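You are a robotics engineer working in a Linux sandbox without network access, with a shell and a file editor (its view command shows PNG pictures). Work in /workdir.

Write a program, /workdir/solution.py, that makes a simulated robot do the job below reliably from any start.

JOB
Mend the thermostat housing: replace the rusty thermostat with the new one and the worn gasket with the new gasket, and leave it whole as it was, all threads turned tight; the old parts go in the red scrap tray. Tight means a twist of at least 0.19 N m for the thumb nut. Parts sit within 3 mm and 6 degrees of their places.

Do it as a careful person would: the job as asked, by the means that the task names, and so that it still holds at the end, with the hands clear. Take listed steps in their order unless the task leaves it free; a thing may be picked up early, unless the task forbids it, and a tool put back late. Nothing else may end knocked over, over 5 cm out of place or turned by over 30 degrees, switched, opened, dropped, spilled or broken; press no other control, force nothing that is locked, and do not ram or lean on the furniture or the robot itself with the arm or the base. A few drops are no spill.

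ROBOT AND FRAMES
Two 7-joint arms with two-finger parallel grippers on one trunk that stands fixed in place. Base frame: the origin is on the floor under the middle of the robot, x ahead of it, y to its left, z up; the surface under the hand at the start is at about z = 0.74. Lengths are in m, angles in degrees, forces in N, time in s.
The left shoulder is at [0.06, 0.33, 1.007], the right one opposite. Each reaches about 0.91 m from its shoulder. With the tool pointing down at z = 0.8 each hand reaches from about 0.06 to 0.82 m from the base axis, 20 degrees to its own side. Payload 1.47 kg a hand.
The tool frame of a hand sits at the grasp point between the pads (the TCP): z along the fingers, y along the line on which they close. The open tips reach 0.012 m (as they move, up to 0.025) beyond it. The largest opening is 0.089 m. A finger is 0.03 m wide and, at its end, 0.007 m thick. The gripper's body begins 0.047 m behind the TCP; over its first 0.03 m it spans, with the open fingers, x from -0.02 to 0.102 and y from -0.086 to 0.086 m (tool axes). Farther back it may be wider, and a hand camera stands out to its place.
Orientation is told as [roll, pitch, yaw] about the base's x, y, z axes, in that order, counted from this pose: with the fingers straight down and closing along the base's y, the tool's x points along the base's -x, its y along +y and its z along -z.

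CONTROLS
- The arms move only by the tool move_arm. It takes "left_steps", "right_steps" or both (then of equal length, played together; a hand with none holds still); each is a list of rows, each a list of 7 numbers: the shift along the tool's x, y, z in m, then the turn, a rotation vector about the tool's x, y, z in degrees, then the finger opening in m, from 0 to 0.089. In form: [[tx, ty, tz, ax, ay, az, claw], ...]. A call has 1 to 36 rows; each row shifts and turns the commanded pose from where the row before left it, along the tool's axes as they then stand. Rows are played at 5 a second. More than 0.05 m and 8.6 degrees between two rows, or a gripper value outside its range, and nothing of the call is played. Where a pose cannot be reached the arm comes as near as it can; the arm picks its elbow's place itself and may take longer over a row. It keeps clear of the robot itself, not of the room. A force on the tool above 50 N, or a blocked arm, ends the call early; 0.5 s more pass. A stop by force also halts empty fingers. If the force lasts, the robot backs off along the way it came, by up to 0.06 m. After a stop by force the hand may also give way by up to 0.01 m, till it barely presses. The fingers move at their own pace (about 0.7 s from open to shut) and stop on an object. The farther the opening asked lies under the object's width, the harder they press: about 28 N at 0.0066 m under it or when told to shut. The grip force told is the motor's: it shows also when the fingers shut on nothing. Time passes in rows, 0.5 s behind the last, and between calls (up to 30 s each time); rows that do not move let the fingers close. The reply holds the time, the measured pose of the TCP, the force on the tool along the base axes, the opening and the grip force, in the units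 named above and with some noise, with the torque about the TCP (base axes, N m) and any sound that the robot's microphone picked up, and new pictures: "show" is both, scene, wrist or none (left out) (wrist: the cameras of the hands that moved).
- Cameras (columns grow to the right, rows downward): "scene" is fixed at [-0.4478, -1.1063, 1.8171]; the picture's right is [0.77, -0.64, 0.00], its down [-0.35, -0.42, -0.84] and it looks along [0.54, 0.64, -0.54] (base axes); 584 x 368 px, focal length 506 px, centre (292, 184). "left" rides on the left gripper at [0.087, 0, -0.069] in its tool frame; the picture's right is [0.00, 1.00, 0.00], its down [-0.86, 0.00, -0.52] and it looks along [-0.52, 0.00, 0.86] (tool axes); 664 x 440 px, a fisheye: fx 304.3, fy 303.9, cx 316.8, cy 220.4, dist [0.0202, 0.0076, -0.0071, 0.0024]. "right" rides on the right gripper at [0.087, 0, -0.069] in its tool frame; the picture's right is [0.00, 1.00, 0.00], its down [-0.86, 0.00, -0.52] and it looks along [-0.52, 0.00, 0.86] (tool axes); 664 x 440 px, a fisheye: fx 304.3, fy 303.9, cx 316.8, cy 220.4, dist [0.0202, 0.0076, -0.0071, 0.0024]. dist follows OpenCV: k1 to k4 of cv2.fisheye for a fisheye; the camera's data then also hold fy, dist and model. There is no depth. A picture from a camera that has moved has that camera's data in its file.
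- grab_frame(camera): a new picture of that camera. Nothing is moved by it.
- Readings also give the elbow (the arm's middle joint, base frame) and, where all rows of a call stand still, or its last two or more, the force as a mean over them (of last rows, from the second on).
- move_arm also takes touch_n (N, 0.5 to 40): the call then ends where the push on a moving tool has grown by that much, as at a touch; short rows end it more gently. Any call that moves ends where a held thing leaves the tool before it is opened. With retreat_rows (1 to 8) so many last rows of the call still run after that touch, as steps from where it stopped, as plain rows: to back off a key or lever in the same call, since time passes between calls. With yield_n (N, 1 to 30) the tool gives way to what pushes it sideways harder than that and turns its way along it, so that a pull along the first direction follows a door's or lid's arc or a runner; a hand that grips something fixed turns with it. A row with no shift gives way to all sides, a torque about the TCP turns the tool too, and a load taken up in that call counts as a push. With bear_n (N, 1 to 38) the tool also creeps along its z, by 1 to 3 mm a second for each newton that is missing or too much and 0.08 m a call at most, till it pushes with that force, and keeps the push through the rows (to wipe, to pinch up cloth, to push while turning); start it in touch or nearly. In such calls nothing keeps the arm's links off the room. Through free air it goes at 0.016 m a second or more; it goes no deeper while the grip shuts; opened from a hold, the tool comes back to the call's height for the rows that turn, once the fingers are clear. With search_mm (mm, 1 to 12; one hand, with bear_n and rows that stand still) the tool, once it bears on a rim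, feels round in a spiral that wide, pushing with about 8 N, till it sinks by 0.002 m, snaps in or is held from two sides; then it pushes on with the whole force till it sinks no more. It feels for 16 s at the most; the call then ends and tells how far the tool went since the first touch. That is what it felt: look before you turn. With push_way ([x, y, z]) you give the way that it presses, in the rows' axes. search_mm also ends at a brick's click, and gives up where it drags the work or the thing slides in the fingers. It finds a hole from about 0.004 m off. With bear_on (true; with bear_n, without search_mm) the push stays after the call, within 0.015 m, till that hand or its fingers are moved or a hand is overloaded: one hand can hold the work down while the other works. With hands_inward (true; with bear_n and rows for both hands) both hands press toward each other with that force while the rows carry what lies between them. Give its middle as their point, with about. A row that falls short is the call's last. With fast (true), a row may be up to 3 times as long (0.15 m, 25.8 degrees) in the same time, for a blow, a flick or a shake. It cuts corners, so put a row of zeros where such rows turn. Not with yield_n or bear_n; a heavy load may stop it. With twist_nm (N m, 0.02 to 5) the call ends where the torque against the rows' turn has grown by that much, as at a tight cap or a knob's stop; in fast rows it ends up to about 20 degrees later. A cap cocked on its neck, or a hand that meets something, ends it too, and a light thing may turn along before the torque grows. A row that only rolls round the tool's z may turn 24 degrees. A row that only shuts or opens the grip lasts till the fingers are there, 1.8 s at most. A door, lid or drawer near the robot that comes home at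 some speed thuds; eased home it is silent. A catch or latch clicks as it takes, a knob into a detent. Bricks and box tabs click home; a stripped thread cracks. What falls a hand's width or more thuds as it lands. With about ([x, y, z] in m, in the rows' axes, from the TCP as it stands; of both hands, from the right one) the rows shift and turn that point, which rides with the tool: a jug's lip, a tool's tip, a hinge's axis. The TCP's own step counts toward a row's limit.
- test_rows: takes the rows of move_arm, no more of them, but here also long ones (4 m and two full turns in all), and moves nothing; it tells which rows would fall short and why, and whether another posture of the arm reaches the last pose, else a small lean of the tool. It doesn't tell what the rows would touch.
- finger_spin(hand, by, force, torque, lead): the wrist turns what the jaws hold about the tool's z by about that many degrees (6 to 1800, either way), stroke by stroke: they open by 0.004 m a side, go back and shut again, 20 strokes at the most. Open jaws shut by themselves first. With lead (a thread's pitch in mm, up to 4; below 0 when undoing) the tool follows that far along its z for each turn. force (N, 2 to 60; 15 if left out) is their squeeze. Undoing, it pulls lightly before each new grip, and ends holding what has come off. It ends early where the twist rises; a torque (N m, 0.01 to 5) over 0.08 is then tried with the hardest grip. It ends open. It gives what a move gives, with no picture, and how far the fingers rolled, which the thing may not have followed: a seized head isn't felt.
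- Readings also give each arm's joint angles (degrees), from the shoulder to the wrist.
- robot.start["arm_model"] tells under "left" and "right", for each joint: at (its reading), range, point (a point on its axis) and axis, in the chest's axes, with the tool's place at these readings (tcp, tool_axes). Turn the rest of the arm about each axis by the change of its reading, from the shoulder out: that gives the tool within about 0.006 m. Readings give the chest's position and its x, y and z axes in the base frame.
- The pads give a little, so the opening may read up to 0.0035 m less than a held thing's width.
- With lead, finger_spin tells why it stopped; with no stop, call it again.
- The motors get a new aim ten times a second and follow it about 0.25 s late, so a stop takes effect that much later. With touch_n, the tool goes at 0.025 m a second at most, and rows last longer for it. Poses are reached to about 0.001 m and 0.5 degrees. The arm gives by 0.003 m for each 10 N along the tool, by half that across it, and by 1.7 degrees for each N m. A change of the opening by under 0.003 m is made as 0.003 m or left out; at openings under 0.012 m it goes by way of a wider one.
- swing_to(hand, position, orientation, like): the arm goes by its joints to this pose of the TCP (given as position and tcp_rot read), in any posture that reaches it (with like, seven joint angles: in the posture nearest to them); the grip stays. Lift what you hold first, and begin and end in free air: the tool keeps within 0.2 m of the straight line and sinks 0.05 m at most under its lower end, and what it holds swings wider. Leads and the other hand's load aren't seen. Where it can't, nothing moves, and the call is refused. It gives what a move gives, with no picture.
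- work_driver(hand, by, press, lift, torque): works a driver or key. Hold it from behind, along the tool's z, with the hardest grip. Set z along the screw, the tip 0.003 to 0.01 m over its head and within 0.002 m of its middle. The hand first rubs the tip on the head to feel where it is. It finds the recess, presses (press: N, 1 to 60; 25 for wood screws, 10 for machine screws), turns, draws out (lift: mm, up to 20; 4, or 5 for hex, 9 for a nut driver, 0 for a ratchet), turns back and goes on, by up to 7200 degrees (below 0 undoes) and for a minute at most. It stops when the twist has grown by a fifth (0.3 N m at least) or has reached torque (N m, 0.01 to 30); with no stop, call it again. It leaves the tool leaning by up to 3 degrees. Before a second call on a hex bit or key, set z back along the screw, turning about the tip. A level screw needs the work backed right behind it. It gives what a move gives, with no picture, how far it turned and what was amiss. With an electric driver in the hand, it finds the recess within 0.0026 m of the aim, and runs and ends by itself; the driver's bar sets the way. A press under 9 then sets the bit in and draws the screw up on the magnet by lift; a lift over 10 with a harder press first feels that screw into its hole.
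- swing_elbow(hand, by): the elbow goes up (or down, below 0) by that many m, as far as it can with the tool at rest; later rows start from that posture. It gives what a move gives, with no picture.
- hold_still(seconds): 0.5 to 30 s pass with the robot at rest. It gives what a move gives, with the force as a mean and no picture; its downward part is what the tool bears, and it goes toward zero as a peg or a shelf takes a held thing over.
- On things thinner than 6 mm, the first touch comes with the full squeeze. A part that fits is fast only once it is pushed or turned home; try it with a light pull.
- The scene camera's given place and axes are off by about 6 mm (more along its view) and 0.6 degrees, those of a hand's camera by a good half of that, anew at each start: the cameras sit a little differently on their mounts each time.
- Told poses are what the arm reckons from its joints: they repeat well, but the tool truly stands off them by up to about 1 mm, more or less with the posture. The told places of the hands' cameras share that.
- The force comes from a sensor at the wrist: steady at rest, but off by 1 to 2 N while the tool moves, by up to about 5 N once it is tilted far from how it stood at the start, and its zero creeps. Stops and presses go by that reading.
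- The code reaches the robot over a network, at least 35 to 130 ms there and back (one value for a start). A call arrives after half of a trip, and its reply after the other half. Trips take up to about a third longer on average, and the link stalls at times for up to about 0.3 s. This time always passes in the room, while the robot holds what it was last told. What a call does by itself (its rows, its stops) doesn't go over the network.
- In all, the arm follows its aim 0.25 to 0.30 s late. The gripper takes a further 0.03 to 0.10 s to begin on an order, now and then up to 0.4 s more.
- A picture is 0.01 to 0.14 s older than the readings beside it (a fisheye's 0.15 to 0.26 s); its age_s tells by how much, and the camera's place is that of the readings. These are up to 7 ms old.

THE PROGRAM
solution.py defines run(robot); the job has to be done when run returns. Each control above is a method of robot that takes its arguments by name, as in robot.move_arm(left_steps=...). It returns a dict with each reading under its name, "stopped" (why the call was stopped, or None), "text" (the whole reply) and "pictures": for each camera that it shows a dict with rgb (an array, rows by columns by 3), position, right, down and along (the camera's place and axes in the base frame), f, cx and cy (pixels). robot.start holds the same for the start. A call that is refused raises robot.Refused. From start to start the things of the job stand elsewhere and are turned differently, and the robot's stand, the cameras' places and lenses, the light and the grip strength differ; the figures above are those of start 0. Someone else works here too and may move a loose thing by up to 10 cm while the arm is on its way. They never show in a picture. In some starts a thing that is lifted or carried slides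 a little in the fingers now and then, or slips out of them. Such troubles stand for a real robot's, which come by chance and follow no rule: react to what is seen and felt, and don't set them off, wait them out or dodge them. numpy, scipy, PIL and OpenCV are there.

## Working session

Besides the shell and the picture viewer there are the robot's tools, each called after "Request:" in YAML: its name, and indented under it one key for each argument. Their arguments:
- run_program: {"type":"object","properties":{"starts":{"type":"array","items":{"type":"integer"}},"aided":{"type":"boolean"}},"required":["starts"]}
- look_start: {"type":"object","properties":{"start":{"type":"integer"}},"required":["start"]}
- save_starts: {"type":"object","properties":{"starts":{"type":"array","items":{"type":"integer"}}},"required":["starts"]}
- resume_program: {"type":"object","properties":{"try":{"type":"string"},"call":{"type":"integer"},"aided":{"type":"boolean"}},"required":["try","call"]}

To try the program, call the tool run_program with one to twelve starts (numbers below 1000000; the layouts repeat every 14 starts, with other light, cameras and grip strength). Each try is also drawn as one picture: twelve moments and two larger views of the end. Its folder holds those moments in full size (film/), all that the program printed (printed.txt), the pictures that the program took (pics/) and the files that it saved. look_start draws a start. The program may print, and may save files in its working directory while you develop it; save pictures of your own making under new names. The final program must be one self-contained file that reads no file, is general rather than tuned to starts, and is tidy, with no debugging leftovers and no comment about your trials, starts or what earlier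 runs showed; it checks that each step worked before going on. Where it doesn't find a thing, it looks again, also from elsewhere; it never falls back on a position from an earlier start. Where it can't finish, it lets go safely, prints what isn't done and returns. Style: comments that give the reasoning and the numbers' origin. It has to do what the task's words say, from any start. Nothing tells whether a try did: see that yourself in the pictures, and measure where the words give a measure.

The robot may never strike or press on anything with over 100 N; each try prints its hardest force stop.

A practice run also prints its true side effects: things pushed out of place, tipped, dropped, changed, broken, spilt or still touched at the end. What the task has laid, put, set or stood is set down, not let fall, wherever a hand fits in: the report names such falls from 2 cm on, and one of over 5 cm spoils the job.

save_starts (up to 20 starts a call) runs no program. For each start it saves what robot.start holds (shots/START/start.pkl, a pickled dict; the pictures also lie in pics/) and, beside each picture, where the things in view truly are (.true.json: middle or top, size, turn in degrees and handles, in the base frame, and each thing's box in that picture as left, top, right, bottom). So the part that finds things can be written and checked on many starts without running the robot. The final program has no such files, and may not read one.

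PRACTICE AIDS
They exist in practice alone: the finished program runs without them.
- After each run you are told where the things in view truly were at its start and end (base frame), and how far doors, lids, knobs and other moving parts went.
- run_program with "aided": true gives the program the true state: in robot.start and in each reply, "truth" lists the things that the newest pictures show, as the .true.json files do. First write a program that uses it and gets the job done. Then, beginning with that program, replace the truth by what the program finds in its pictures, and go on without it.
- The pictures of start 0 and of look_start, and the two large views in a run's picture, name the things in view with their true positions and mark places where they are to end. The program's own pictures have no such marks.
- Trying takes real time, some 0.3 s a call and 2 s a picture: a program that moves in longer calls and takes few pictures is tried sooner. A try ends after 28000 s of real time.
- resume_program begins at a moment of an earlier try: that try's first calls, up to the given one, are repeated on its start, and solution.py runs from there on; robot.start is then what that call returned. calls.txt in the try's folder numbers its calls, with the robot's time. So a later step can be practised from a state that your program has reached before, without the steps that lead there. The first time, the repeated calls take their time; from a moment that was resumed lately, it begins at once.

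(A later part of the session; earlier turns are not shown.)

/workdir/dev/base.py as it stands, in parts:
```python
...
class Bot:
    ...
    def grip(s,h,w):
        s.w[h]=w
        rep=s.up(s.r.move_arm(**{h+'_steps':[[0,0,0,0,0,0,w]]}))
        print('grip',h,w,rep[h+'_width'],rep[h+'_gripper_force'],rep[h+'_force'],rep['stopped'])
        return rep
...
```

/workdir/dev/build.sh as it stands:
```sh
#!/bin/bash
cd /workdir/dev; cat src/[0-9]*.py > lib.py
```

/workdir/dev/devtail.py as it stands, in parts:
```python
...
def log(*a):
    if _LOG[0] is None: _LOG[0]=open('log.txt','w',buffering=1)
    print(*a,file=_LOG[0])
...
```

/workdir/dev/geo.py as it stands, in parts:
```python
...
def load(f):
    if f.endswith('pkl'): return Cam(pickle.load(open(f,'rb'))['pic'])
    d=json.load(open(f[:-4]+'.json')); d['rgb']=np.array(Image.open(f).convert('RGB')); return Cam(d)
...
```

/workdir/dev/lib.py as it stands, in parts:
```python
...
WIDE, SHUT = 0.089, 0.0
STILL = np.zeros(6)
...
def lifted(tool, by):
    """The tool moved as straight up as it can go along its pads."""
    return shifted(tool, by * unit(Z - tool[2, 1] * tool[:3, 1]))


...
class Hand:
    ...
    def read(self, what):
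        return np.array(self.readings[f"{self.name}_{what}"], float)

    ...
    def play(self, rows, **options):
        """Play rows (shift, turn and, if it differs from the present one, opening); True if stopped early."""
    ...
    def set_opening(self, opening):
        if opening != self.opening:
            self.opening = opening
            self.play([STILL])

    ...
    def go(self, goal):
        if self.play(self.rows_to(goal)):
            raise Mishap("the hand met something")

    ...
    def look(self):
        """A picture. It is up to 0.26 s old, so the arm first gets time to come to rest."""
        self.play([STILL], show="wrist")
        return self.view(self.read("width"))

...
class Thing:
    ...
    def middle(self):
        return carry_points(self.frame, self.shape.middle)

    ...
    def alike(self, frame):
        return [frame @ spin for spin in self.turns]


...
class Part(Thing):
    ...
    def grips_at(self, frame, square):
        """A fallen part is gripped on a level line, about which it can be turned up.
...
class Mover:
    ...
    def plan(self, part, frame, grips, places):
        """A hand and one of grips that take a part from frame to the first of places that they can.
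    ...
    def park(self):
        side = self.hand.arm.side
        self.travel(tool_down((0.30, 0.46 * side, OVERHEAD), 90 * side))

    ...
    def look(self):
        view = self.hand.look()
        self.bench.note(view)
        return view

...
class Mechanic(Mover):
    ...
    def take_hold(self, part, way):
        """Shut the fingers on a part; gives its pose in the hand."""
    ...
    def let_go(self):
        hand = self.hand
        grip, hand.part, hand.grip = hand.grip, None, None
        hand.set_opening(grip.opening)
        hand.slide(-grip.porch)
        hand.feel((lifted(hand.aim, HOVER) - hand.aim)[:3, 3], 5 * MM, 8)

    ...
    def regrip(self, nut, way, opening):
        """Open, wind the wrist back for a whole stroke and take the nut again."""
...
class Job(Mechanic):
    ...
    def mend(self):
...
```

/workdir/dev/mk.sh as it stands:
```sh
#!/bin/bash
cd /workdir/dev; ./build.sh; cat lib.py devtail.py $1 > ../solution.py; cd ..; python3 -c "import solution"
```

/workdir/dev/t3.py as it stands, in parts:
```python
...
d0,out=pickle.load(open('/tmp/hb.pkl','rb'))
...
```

View /workdir/runs/035_start318/film.png

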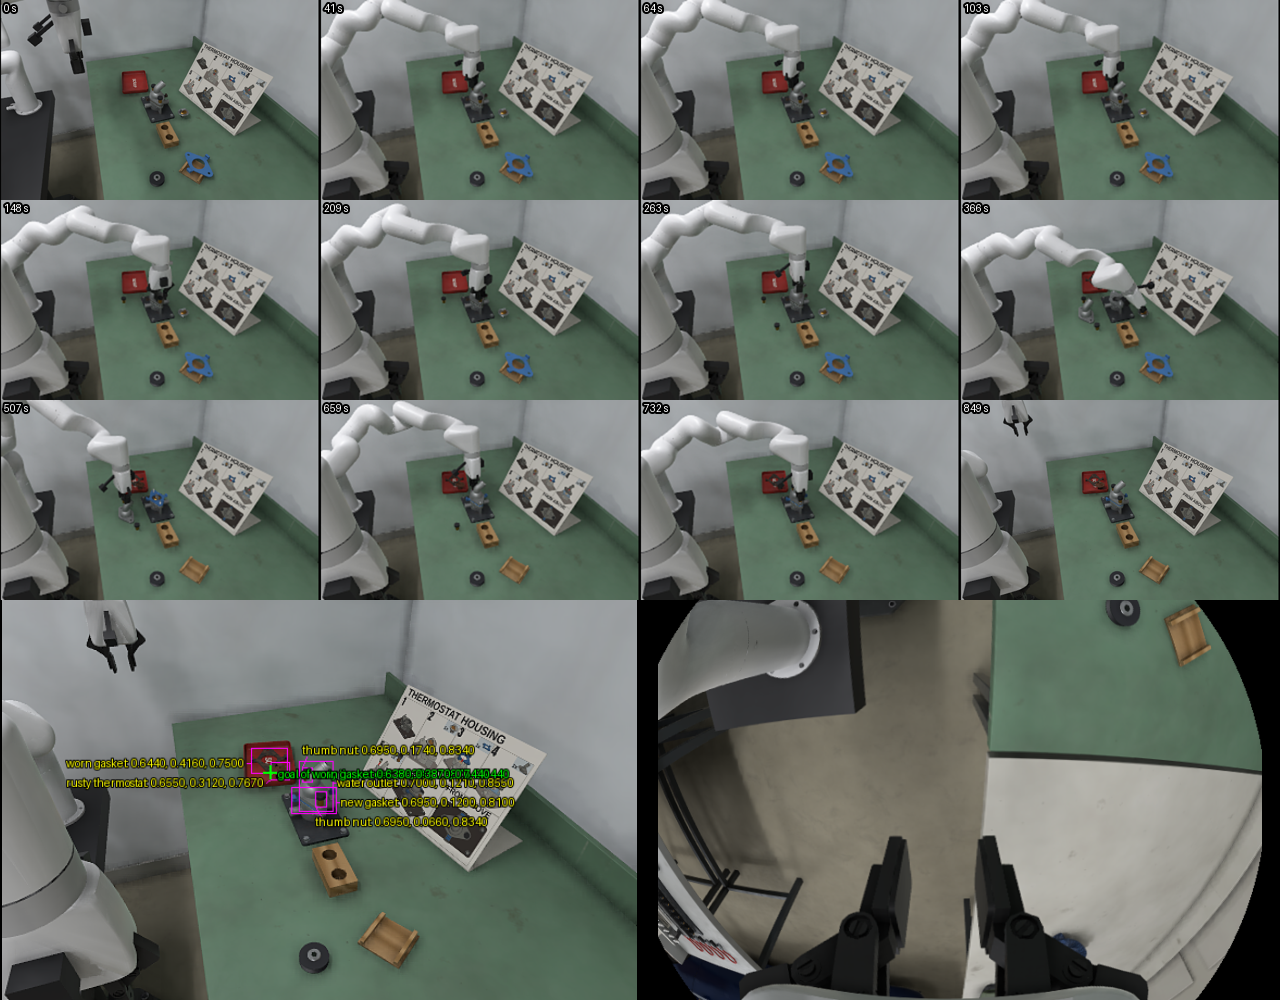

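View /workdir/runs/035_start322/film.png

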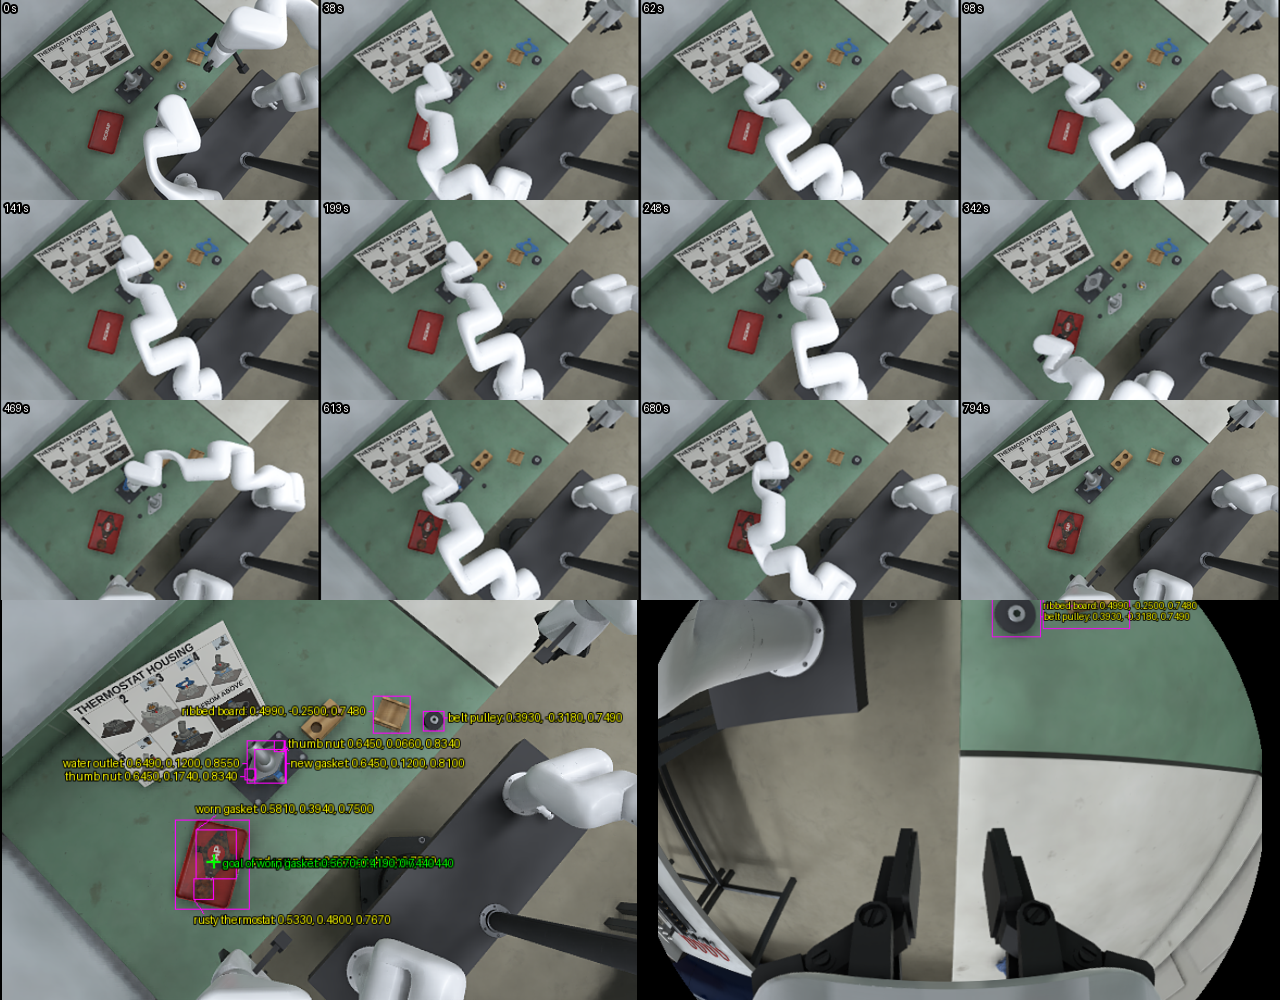

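```bash
cd /workdir/runs; ls 035_start318/pics | grep png | tr '\n' ' '; echo; ls 035_start322/pics | grep png | tr '\n' ' '; echo; cat ../dev/mont.py; cat ../dev/devtail.py; cat ../dev/lg.sh
```

```text
000_left.png 000_right.png 000_scene.png 004_left.png 007_left.png 011_left.png 077_left.png 084_left.png 089_left.png 149_left.png 156_left.png 159_left.png 171_left.png 178_left.png 182_left.png 194_left.png 201_left.png 203_left.png 215_left.png 222_left.png 224_left.png 226_left.png 237_left.png 243_left.png 245_left.png 253_left.png 256_left.png 265_left.png 268_right.png 271_right.png 274_right.png 284_right.png 291_right.png 294_left.png 306_left.png 309_left.png 317_left.png 321_left.png 329_left.png 332_left.png 338_left.png 343_left.png 355_left.png 357_left.png 360_left.png 362_left.png 365_left.png 373_left.png 376_left.png 420_left.png 431_left.png 434_left.png 479_left.png 498_left.png 
000_left.png 000_right.png 000_scene.png 004_left.png 007_left.png 012_left.png 078_left.png 085_left.png 090_left.png 150_left.png 156_left.png 160_left.png 172_left.png 179_left.png 184_left.png 195_left.png 202_left.png 204_left.png 215_left.png 222_left.png 225_left.png 227_left.png 230_left.png 233_left.png 237_left.png 248_left.png 251_left.png 257_left.png 260_right.png 262_right.png 266_right.png 273_right.png 276_right.png 285_right.png 289_left.png 301_left.png 304_left.png 313_left.png 317_left.png 327_left.png 331_left.png 376_left.png 387_left.png 390_left.png 435_left.png 451_left.png 
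import sys,pickle,numpy as np,cv2
from PIL import Image
# usage: mont.py out cols scale files...
out=sys.argv[1];cols=int(sys.argv[2]);sc=float(sys.argv[3])
ims=[]
for f in sys.argv[4:]:
    im=pickle.load(open(f,'rb'))['pic']['rgb'] if f.endswith('pkl') else np.array(Image.open(f).convert('RGB'))
    im=cv2.resize(im,None,fx=sc,fy=sc,interpolation=cv2.INTER_CUBIC)
    cv2.putText(im,'/'.join(f.split('/')[-2:]),(5,18),0,0.55,(255,255,0),1)
    ims.append(im)
h=max(i.shape[0] for i in ims);w=max(i.shape[1] for i in ims)
rows=(len(ims)+cols-1)//cols
M=np.zeros((rows*h,cols*w,3),np.uint8)
for k,im in enumerate(ims): M[k//cols*h:k//cols*h+im.shape[0],k%cols*w:k%cols*w+im.shape[1]]=im
Image.fromarray(M).save(out)


# ===== development only =====
import pickle,time,traceback
np.set_printoptions(suppress=True,precision=2,linewidth=220)
_LOG=[None]
def log(*a):
    if _LOG[0] is None: _LOG[0]=open('log.txt','w',buffering=1)
    print(*a,file=_LOG[0])
class Spy:
    def __init__(s,robot):
        s.r=robot; s.start=robot.start; s.Refused=robot.Refused; s.rd=dict(robot.start); s.n=0; s.T={}; s.truth=robot.start.get('truth') or []; s.job=None
    def __getattr__(s,name):
        f=getattr(s.r,name)
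        def g(**kw):
            try: rep=f(**kw)
            except s.Refused as e: log('REFUSED',name,e,{k:np.round(v,2) for k,v in kw.items() if k in('position','orientation','like')}); raise
            s.n+=1; s.rd.update(rep)
            if rep.get('truth') is not None: s.truth=rep['truth']
            h=kw.get('hand') or ('left' if 'left_steps' in kw else 'right' if 'right_steps' in kw else s.job.hand.name)
            rows=np.array(kw.get(h+'_steps',np.zeros((0,7))))
            o=' '.join(f'{k}={v}' for k,v in kw.items() if not k.endswith('steps') and k not in('hand','position','orientation','like'))
            d='%dr d%s a%s' %(len(rows),(rows[:,:3].sum(0)*1e3).round(1),rows[:,3:6].sum(0).round(1)) if len(rows) else name
            log('  %3d %6.1f %s %s %s -> %s rot%s w%.1f F%s%s T%.2f J7 %.0f %s'%(s.n,rep['t'],h[0],d,o,(np.array(rep[h+'_position'])*1e3).round(1),np.array(rep[h+'_tcp_rot']),rep[h+'_width']*1e3,np.array(rep[h+'_force']),
                ' m%.1f'%rep[h+'_mean force'][2] if h+'_mean force' in rep else '',rep[h+'_torque'][2],rep[h+'_joint angles'][6],('STOP '+rep['stopped'][:90]) if rep['stopped'] else ''))
            for l in rep['text'].split('\n'):
                if any(w in l.lower() for w in('sound','heard','thud','click','crack','short','could not')): log('      TEXT',l[:200])
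            for c,pic in (rep.get('pictures') or {}).items():
                if c!='scene' and kw.get('show'):
                    hd=s.job.hand
                    pickle.dump({'pic':pic,'truth':rep.get('truth'),'rd':{k:v for k,v in s.rd.items() if k not in('pictures','arm_model','truth')},'mount':(hd.mount.place,hd.mount.change),
                                 'frames':{t.name:t.frame for t in s.job.bench.things},'held':(hd.part.name,hd.held) if hd.part else None},open(f'{s.n:03d}{c[0]}.pkl','wb'))
            return rep
        return g
def describe(thing,frame):
    if frame is None: return 'None'
    c=carry_points(frame,thing.shape.middle); N={'housing':'worn gasket','leaflet':'thermostat leaflet','scrap tray':'red scrap tray'}.get(thing.name,'thumb nut' if 'nut' in thing.name else thing.name)
    ts=[t for t in SPY.truth if t['name']==N and 'centre' in t]; t=min(ts,key=lambda t:np.linalg.norm(c-t['centre']),default=None)
    return '%s yaw %.1f tilt %.1f'%((c*1e3).round(1),np.degrees(np.arctan2(frame[1,0],frame[0,0])),angle_between(frame[:3,2],Z))+(' | truth-est %s yaw %.0f tilt %.0f'%(((t['centre']-c)*1e3).round(1),t['yaw']+90,t['tilt']) if t else '')
def trace(cls,name,after=None):
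    f=getattr(cls,name)
    def g(self,*a,**k):
        if not after: log(name.upper(),*[x.name for x in a if isinstance(x,Thing)],*[(x.hand.name,next((i for i,g in enumerate(a[0].grips) if g is x.grip),'pinch %.0f'%(x.grip.width*1e3) if x.grip.porch else 'waist'),'tool tilt %.0f'%angle_between((x.source@x.grip.rolled)[:3,2],-Z),'goal',(x.goal[:3,3]*1e3).round(),'tilt %.0f'%tilt_of(x.goal)) for x in a if isinstance(x,Way)])
        try: r=f(self,*a,**k)
        except Trouble as e:
            if not hasattr(e,'told'): e.told=1; log('!!!',type(e).__name__,name,e)
            raise
        if after: after(self,r,*a,**k)
        return r
    setattr(cls,name,g)
trace(Bench,'best_fit',lambda s,r,thing,*a,**k:log('      fit %s s%.2f'%(thing.name,r.score),describe(thing,r.frame)))
trace(Mechanic,'study_housing',lambda s,r:log('      study',s.hand.name,s.hand.mount.change*[1e3,1e3,1e3,1,1,1],describe(s.bench.housing,s.hand.housing)))
trace(Mechanic,'see_hold',lambda s,r,v:log('      held',(s.hand.held[:3,3]*1e3).round(1),turn_vector(s.hand.held[:3,:3]@s.hand.grip.flat[:3,:3]).round(1),'nominal',(inverse(s.hand.grip.flat)[:3,3]*1e3).round(1)))
for _n in('pick','set_down','insert','screw_on','unscrew','run_down','tighten','find','check_nut','free_hand','line_up','park','stand_up'): trace(Job,_n)
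_Job=Job
def Job(robot):
    job=_Job(robot); robot.job=job; return job
_run=run
def run(robot):
    global SPY
    SPY=Spy(robot); t0=time.time()
    try: _run(SPY)
    except Exception: print(traceback.format_exc()[-1500:]); log(traceback.format_exc())
    log('END real %.0f cpu %.0f'%(time.time()-t0,time.process_time()))
#!/bin/bash
# summary of a log: only headings, fits and stops
grep -E "^[A-Z!]|fit |held|study|TEXT|STOP" /workdir/runs/$1/log.txt | sed -E 's/ rot\[[^]]*\]//; s/ a\[[^]]*\]//; s/STOP stopped in row ([0-9]+) \((left|right) hand\)?/STOP r\1/; s/ +/ /g; s/\[ /[/g; s/truth-est/T/' | cut -c1-${2:-150}
```

```bash
cd /workdir/runs; python3 ../dev/mont.py /tmp/a.png 3 0.75 035_start318/pics/{089,329,355,357,360,362}_left.png 035_start322/pics/{222,225,227,230,233}_left.png 035_start318/pics/365_left.png
```

```text
(no output)
```

View /tmp/a.png

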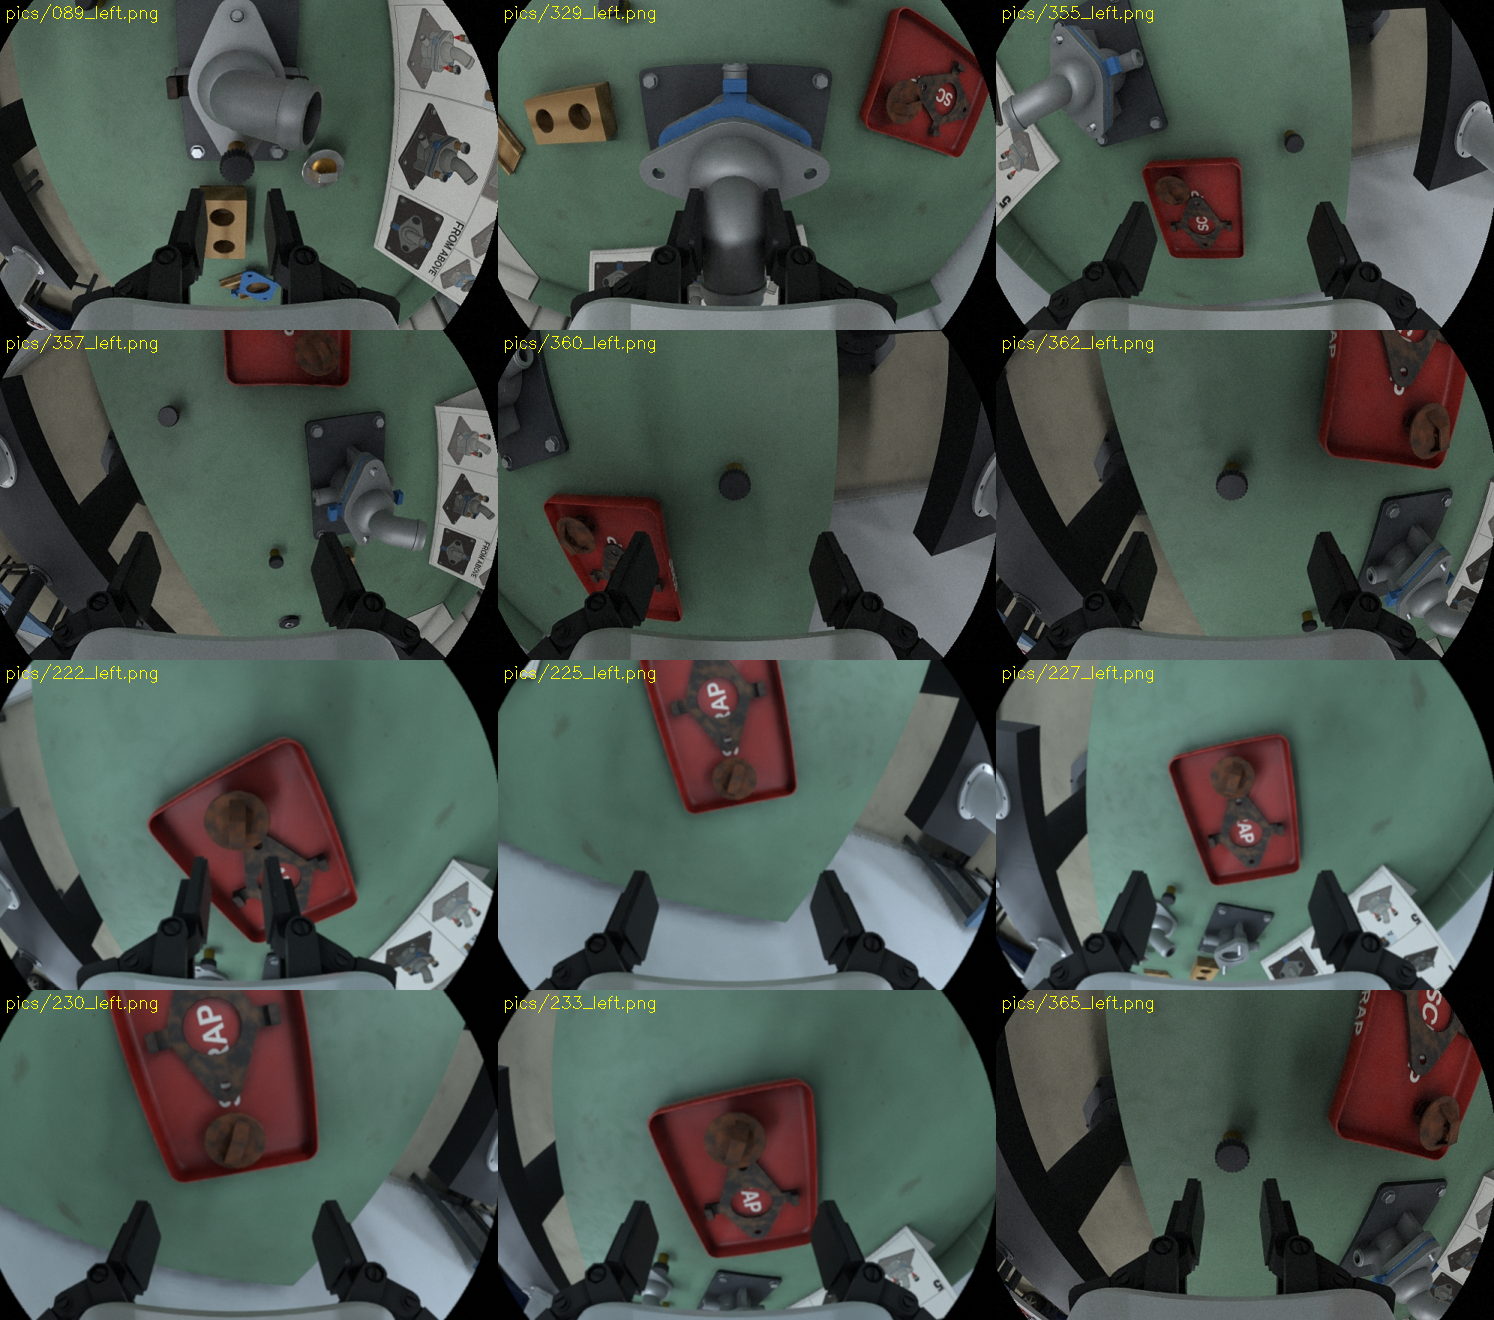

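```bash
cd /workdir/dev; cat mkres.py; for f in e1 e2 e3; do echo "== $f"; head -c 1800 $f.py; done; ls ../runs | sed 's/_start.*//' | sort -u | tr '\n' ' '; grep -A14 "^TIGHTEN" ../runs/032_start300/log.txt | tail -40 | cut -c1-200
```

```text
"""mkres.py RUN_startN CALL script.py : solution.py = library + tracer + the job's state at that call + script(job)"""
import os,subprocess
subprocess.run('/workdir/dev/build.sh',cwd='/workdir/dev',shell=True)
from dv import *
import base64,zlib
run,call,script=sys.argv[1],int(sys.argv[2]),sys.argv[3]
st=int(run.split('start')[1]); chain=[(run,call)]
while os.path.exists(f'/workdir/runs/{chain[0][0]}/parent'): 
    p=open(f'/workdir/runs/{chain[0][0]}/parent').read().split(); chain.insert(0,(p[0],int(p[1])))
s=pickle.load(open(f'/workdir/shots/{st}/start.pkl','rb'))
b=Bench(); mounts={}; housing={'left':None,'right':None}; vs=calibrated_start(st)
for v in vs: mounts[v.h]=v.mount.change
views=[lj(n) for r,c in chain for n in names(r+'/[0-9]*') if int(n.split('/')[1][:-1])<=c]
for t in b.things: t.frame=views[0].frames.get(t.name)
for v in vs: b.note(v)
for v in views:
    for t in b.things: t.frame=v.frames.get(t.name)
    b.note(v); mounts[v.h]=v.mount.change; housing[v.h]=v.frames['housing']
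nxt=[n for n in names(run+'/[0-9]*') if int(n.split('/')[1][:-1])>call]
frames=lj(nxt[0]).frames if nxt and len(sys.argv)>4 else v.frames
start={k:x for k,x in s.items() if k not in('pictures','text','truth')}; start['pictures']={h:{'position':list(s['pictures'][h]['position'])} for h in('left','right')}
state=dict(start=start,mounts=mounts,housing=housing,frames=frames,bare=(b.bare*255).astype(np.uint8),hand=v.h,call=call)
blob=base64.b64encode(zlib.compress(pickle.dumps(state))).decode()
tail='''
import base64,zlib
STATE=pickle.loads(zlib.decompress(base64.b64decode(%r)))
def _run(robot):
    now=robot.start; robot.start=STATE['start']; robot.n=STATE['call']; job=Job(robot); b=job.bench; b.bare=STATE['bare']/255
    for t in b.things: t.frame=STATE['frames'].get(t.name)
    for h in job.hands:
        h.readings.update(now); h.mount.change=STATE['mounts'][h.name]; h.housing=STATE['housing'][h.name]; h.aim=h.tool(); h.opening=round(float(h.read('width')),3)
        if h.name==STATE['hand']: job.hand=h
    open('parent','w').write(%r)
    script(job,b)
'''%(blob,f'{run} {call}')
open('/workdir/solution.py','w').write(open('/workdir/dev/lib.py').read()+open('/workdir/dev/devtail.py').read()+tail+open(script).read())
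== e1
def around(job,point,n=4,dist=0.10):
    job.hand.set_opening(WIDE)
    for side in (0,90,-90,150)[:n]:
        tool=job.viewpoint(job.hand,np.array(point),dist,(side,side*0.8+10))
        if tool is not None: job.travel(tool); job.look()
def truth_of(name,near):
    return min([t for t in SPY.truth if t['name']==name and 'centre' in t],key=lambda t:np.linalg.norm(np.array(t['centre'])-near))
def drop(job,part,lean,height):
    way=job.plan(part,part.frame,[part.alike(part.frame)],True); job.pick(part,way); h=job.hand
    h.go(shifted(h.aim,Z*height)); h.go(nudged(h.aim,np.array([0,0,0,0,lean,0]),h.aim))
    p=part.middle(); h.part=None; h.set_opening(WIDE); h.play([STILL]*6); part.frame=None; p[2]=BENCH+0.02
    around(job,p,1,0.2); t=truth_of('thumb nut' if 'nut' in part.name else part.name,p); log('DROPPED',part.name,p,t); around(job,t['centre'],3,0.14)
def script(job,b):
    b.new_thermostat.frame=None
    around(job,[0.472,0.042,0.76])
    drop(job,b.nuts[0],0,0); drop(job,b.nuts[1],-25,0.02); drop(job,b.outlet,-40,0.04)
    # the right gripper seen from the left camera
    l,r=job.hands
    job.park(); job.hand=r
    for yaw,roll in((0,0),(90,0),(-90,0)):
        goal=tool_down((0.42,-0.12,0.92),yaw); job.hand=r; job.travel(goal)
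        job.hand=l
        if yaw==0:
            axes=turn(X*-75)@turn(Z*90)@DOWN
            for ax in (axes,turn(X*-75)@turn(Z*-90)@DOWN,turn(X*-75)@DOWN):
                cam=np.array([0.42,0.24,1.03]); tool=pose(cam-ax@np.array([0.087,0,-0.069]),ax); j=l.arm.posture(tool); log(tool[:3,3],j)
                if j is not None: l.swing(tool,j); break
        l.look()
== e2

def _run(robot):
    job=Job(robot); b=job.bench; job.survey(); nut=b.nuts[1]
    way=job.plan(nut,nut.frame,[nut.alike(nut.frame)],True); job.take_hold(nut,way); h=job.hand
    S=b.seat_of(nut)[:3,3]
    def at(yaw,height,lean=0):
        away=unit(S*(1,1,0)-carry_points(b.housing.frame,np.array([0.03,0,0]))*(1,1,0))
        t=tool_down(S+Z*height*MM,yaw); return nudged(t,np.r_[0,0,0,np.cross(Z,away)*lean],pose(S+Z*0.027))
    def yaw(): return h.read('tcp_rot')[2]
    h.set_opening(0.034); h.go(shifted(h.aim,Z*0.015))
    def goto(y,height,lean=0):
        h.go(shifted(h.aim,Z*(S[2]+0.06-h.aim[2,3]))); g=at(y,60,lean); h.swing(g,h.arm.posture(g)); h.go(at(y,height,lean))
    def series(tag,n,step):
        h.play([STILL,STILL]); T0=h.read('torque')[2]; T=[];F=[]
        for k in range(n):
            h.play([(0,0,0,0,0,step)]); T.append(h.read('torque')[2]-T0); F.append(np.linalg.norm(h.read('force')[:2]))
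        print(tag,'grip',h.read('gripper_force'),'T',np.round(T,2),'F',np.round(F[-4:],1))
    goto(70,48.5); h.set_opening(0.0157); series('undo first',14,-1.5); h.set_opening(0.034)
    for height,op in((48.5,.0157),(50.5,.0157),(45,.0157),(42,.0157),(45,0)):
        goto(80,height); h.set_opening(op); series(f'tighten {height} {op}',12,2.5); h.set_opening(0.034)
    goto(70,45); h.set_opening(0.0157); series('undo again',14,-1.5); h.set_opening(0.034)
    goto(80,45); r=robot.finger_spin(hand=h.name,by=60,force=60,torque=0.4); print(r['text'][:500]); h.readings.update(r); h.aim=h.tool(); h.opening=0; h.set_opening(0.034)
    for op in(0.029,0.034):
        h.set_opening(op)
        for height,lean in((51,0),(48.5,0),(46,0),(43,0),(47,2.5),(44,2.5)):
            out=[]
            for y0,step in((-130,4),(60,-4)):
                goto(y0,height,lean); st=h.play([== e3

def _run(robot):
    job=Job(robot); b=job.bench; job.survey(); g=b.new_gasket; allg=Gasket.grips
    def move(grips,spot,yaws):
        Gasket.grips=grips
        if g.frame is None: job.find(g)
        way=job.plan(g,g.frame,[[spun(y,(*spot,BENCH)) for y in yaws]],False)
        if not way: print('no way',spot); return
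        try: job.pick(g,way); job.set_down(g,way.goal); print('moved',spot,describe(g,g.frame))
        except Mishap as m: print('mishap',m); job.free_hand()
    move(allg,(0.72,-0.36),(90,))
    thin=allg[42:]
    move(thin[:4],(0.78,-0.36),range(0,360,15))
    move(thin[4:8],(0.86,-0.36),range(0,360,15))
    move(thin[8:],(0.9,-0.36),range(0,360,15))
    move(allg,(0.6,-0.42),range(0,360,15))
002 003 004 005 006 007 008 009 010 011 012 013 014 015 016 017 018 019 020 021 022 023 024 025 026 027 028 029 030 031 032 033 034 035   388  723.6 l 16r d[0. 0. 0.] a[ 0.  0. 64.] twist_nm=0.3 -> [644.  115.2 866.9] rot[  2.3   1.2 -59.4] w25.6 F[1.1 1.  1.2] T-0.27 J7 142 STOP stopped in row 3 (left hand): the torque grew by the am
  389  724.6 l 2r d[0. 0. 0.] a[0. 0. 8.]  -> [643.9 115.4 866.9] rot[  2.2   1.5 -66.1] w26.0 F[ 1.1 -0.2  0.7] T0.26 J7 136 
  390  725.6 l 1r d[0. 0. 0.] a[0. 0. 0.]  -> [643.8 115.5 866.9] rot[  2.2   1.3 -66.7] w34.4 F[0.4 0.4 0.7] m0.8 T0.00 J7 135 
  391  728.3 l 11r d[  1.4  -0.  -55. ] a[0. 0. 0.] touch_n=8 -> [641.7 114.7 922.1] rot[  2.2   1.2 -66.7] w34.4 F[ 0.3 -0.1  0.7] T-0.01 J7 135 
CHECK_NUT left thumb nut
  392  729.8 l swing_to  -> [641.8 114.8 945.3] rot[  2.2   1.3 -67.3] w34.4 F[0.3 0.1 0.5] T0.00 J7 134 
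  393  730.8 l swing_to  -> [643.  224.6 946.2] rot[  0.1  -0.2 -60.3] w34.4 F[0.  0.1 0.4] T0.00 J7 130 
  394  731.6 l swing_to  -> [644.  223.9 916.8] rot[  0.2  -0.1 -60.3] w34.4 F[ 0.3 -0.5  0.6] T-0.01 J7 130 
  395  732.4 l 1r d[0. 0. 0.] a[0. 0. 0.] show=wrist -> [643.7 224.  916.1] rot[  0.2  -0.1 -60.3] w34.4 F[ 0.3 -0.1  0.7] m0.7 T-0.01 J7 130 
      fit left thumb nut s0.49 [644.1 224.4 832.8] yaw -60.0 tilt 0.0
      fit left thumb nut s0.49 [644.1 224.2 832.7] yaw -60.0 tilt 0.0
--
TIGHTEN left thumb nut
  403  742.3 l 1r d[0. 0. 0.] a[0. 0. 0.]  -> [644.3 224.5 860.9] rot[  0.1  -0.1 -59.8] w34.4 F[ 0.2 -0.1  0.4] m0.5 T0.01 J7 130 
  404  743.6 l 4r d[ 1.4 -0.5 -5.7] a[ -0.1  -2.1 -27.7]  -> [643.2 225.5 866.3] rot[ -0.8  -1.5 -32.2] w34.4 F[-0.1 -0.2  0.7] T-0.02 J7 155 
  405  744.6 l 1r d[0. 0. 0.] a[0. 0. 0.]  -> [643.6 225.1 866.4] rot[ -0.8  -1.5 -32.2] w25.6 F[ 0.  -0.1  0.6] m0.7 T-0.05 J7 155 
  406  745.5 l 16r d[0. 0. 0.] a[ 0.  0. 64.] twist_nm=0.3 -> [643.5 224.8 866.5] rot[ -0.5  -1.9 -33.3] w25.6 F[0.6 0.  0.8] T-0.20 J7 154 STOP stopped in row 2 (left hand): the torque grew by the am
  407  746.5 l 2r d[0. 0. 0.] a[0. 0. 8.]  -> [643.1 225.5 866.5] rot[ -0.6  -1.8 -40.5] w26.0 F[-0.4  0.8  1. ] T0.27 J7 147 
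  408  747.5 l 1r d[0. 0. 0.] a[0. 0. 0.]  -> [643.1 225.1 866.6] rot[ -0.6  -1.8 -41. ] w34.4 F[0.1 0.  0.7] m0.8 T-0.01 J7 146 
  409  750.2 l 11r d[ -1.9   0.  -55. ] a[0. 0. 0.] touch_n=8 -> [644.  225.2 921.6] rot[ -0.6  -1.8 -41. ] w34.4 F[ 0.1 -0.2  0.8] T0.00 J7 147 
CHECK_NUT right thumb nut
  410  751.7 l swing_to  -> [643.4 225.1 945.3] rot[ -0.2  -1.9 -41.1] w34.4 F[0.2 0.  0.3] T0.01 J7 148 
  411  752.9 l swing_to  -> [643.4 115.8 945.4] rot[  0.    0.3 -75.3] w34.4 F[0.4 0.  0.4] T0.00 J7 125 
  412  753.9 l swing_to  -> [643.3 116.1 915. ] rot[  0.    0.2 -75. ] w34.4 F[ 0.2 -0.1  0.8] T0.00 J7 125 
  413  754.6 l 1r d[0. 0. 0.] a[0. 0. 0.] show=wrist -> [643.3 116.1 915.4] rot[  0.1   0.2 -75. ] w34.4 F[0.3 0.  1. ] m0.9 T0.00 J7 125 
      fit right thumb nut s0.56 [644.  116.6 832.8] yaw -75.0 tilt 0.0
      fit right thumb nut s0.57 [644.1 116.5 832.4] yaw -75.0 tilt 0.0
--
TIGHTEN right thumb nut
  421  764.5 l 1r d[0. 0. 0.] a[0. 0. 0.]  -> [644.1 116.3 861.1] rot[  0.1   0.1 -75. ] w34.4 F[ 0.2 -0.3  0.3] m0.6 T0.00 J7 125 
  422  765.9 l 4r d[-0.8 -1.3 -5.9] a[ -1.5   1.4 -32.9]  -> [642.8 115.7 866.2] rot[  2.    0.4 -42.1] w34.4 F[ 0.  -0.3  0.2] T-0.01 J7 157 
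  423  766.9 l 1r d[0. 0. 0.] a[0. 0. 0.]  -> [643.1 116.2 866.3] rot[  2.1   0.4 -42.2] w26.0 F[0.3 0.7 1.2] m0.3 T-0.05 J7 157 
  424  767.8 l 16r d[0. 0. 0.] a[ 0.  0. 64.] twist_nm=0.3 -> [643.3 116.1 866.3] rot[  2.    0.4 -43.1] w26.0 F[1.4 0.7 0.8] T-0.20 J7 156 STOP stopped in row 2 (left hand): the torque grew by the am
  425  768.7 l 2r d[0. 0. 0.] a[0. 0. 8.]  -> [643.4 116.3 866.4] rot[  2.1   0.8 -49.9] w26.0 F[0.2 0.1 1.1] T0.32 J7 150 
  426  769.7 l 1r d[0. 0. 0.] a[0. 0. 0.]  -> [643.3 116.3 866.3] rot[  2.1   0.7 -50.5] w33.6 F[ 0.4 -0.1  0.7] m0.8 T0.00 J7 149 
  427  772.5 l 11r d[  0.6   0.  -55. ] a[0. 0. 0.] touch_n=8 -> [642.  115.7 921.8] rot[  2.1   0.7 -50.5] w33.6 F[ 0.1 -0.2  0.4] T-0.01 J7 149 
FREE_HAND
PARK
  428  778.5 l swing_to  -> [ 299.8  459.4 1079.5] rot[-0.1  0.1 90.2] w33.6 F[ 0.3 -0.1  0.3] T0.00 J7 -118 
END real 1104 cpu 27
```

```bash
cd /workdir/runs; python3 ../dev/mont.py /tmp/b.png 2 1 035_start318/pics/{084,343,365}_left.png; for f in 084 343 365; do python3 -c "
import json;d=json.load(open('035_start318/pics/${f}_left.json'));print(d['position'],d['along'])"; done
```

```text
[0.6008, 0.2811, 0.9064] [-0.3619, -0.3607, -0.8597]
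[0.4965, 0.1456, 0.9075] [0.2626, 0.4467, -0.8553]
[0.4696, 0.3634, 0.9073] [-0.0018, -0.5192, -0.8546]
```

```bash
cd /workdir/dev; cat > e6.py <<'EOF'

# practice only: after the job, load each nut slowly and see whether it truly turns on
def true_nut(job,nut):
    job.look(); c=nut.middle()
    ts=[t for t in SPY.truth if t['name']=='thumb nut' and 'centre' in t]
    t=min(ts,key=lambda t:np.linalg.norm(c-t['centre']),default=None)
    return (t['yaw'],round(t['centre'][2]*1e3,2)) if t and np.linalg.norm(c-t['centre'])<0.02 else (np.nan,np.nan)
def _run(robot):
    job=Job(robot); job.mend(); b=job.bench; log('MEASURE')
    for nut in b.nuts:
        way=job.plan(nut,nut.frame,nut.grips_at(nut.frame,True),[nut.alike(nut.frame)])
        job.take_hold(nut,way); h=job.hand; out=[]
        for load in (0.20,0.26,0.34):
            h.set_opening(way.grip.opening); h.go(lifted(h.aim,0.03)); y0=true_nut(job,nut); h.go(lifted(h.aim,-0.03))
            job.regrip(nut,1,SHUT); h.play([STILL]*2); T=[]
            for k in range(20):
                h.play([(0,0,0,0,0,0.8)]); T.append(float(h.read('torque')[2]))
                if T[-1]>=load: break
            log('SERIES',nut.name,np.round(T,2)); gf=float(h.read('gripper_force'))
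            h.set_opening(way.grip.opening); h.go(lifted(h.aim,0.03)); y1=true_nut(job,nut); h.go(lifted(h.aim,-0.03))
            out.append('%.2f Nm: %+.1f'%(max(T),(y0[0]-y1[0]+180)%360-180))
            if load==0.2: first=y0
        print(nut.name,'yaw,z',first,'grip %.0f |'%gf,' | '.join(out)); job.let_go()
    job.park()
EOF
./mk.sh e6.py
```

```text
(no output)
```

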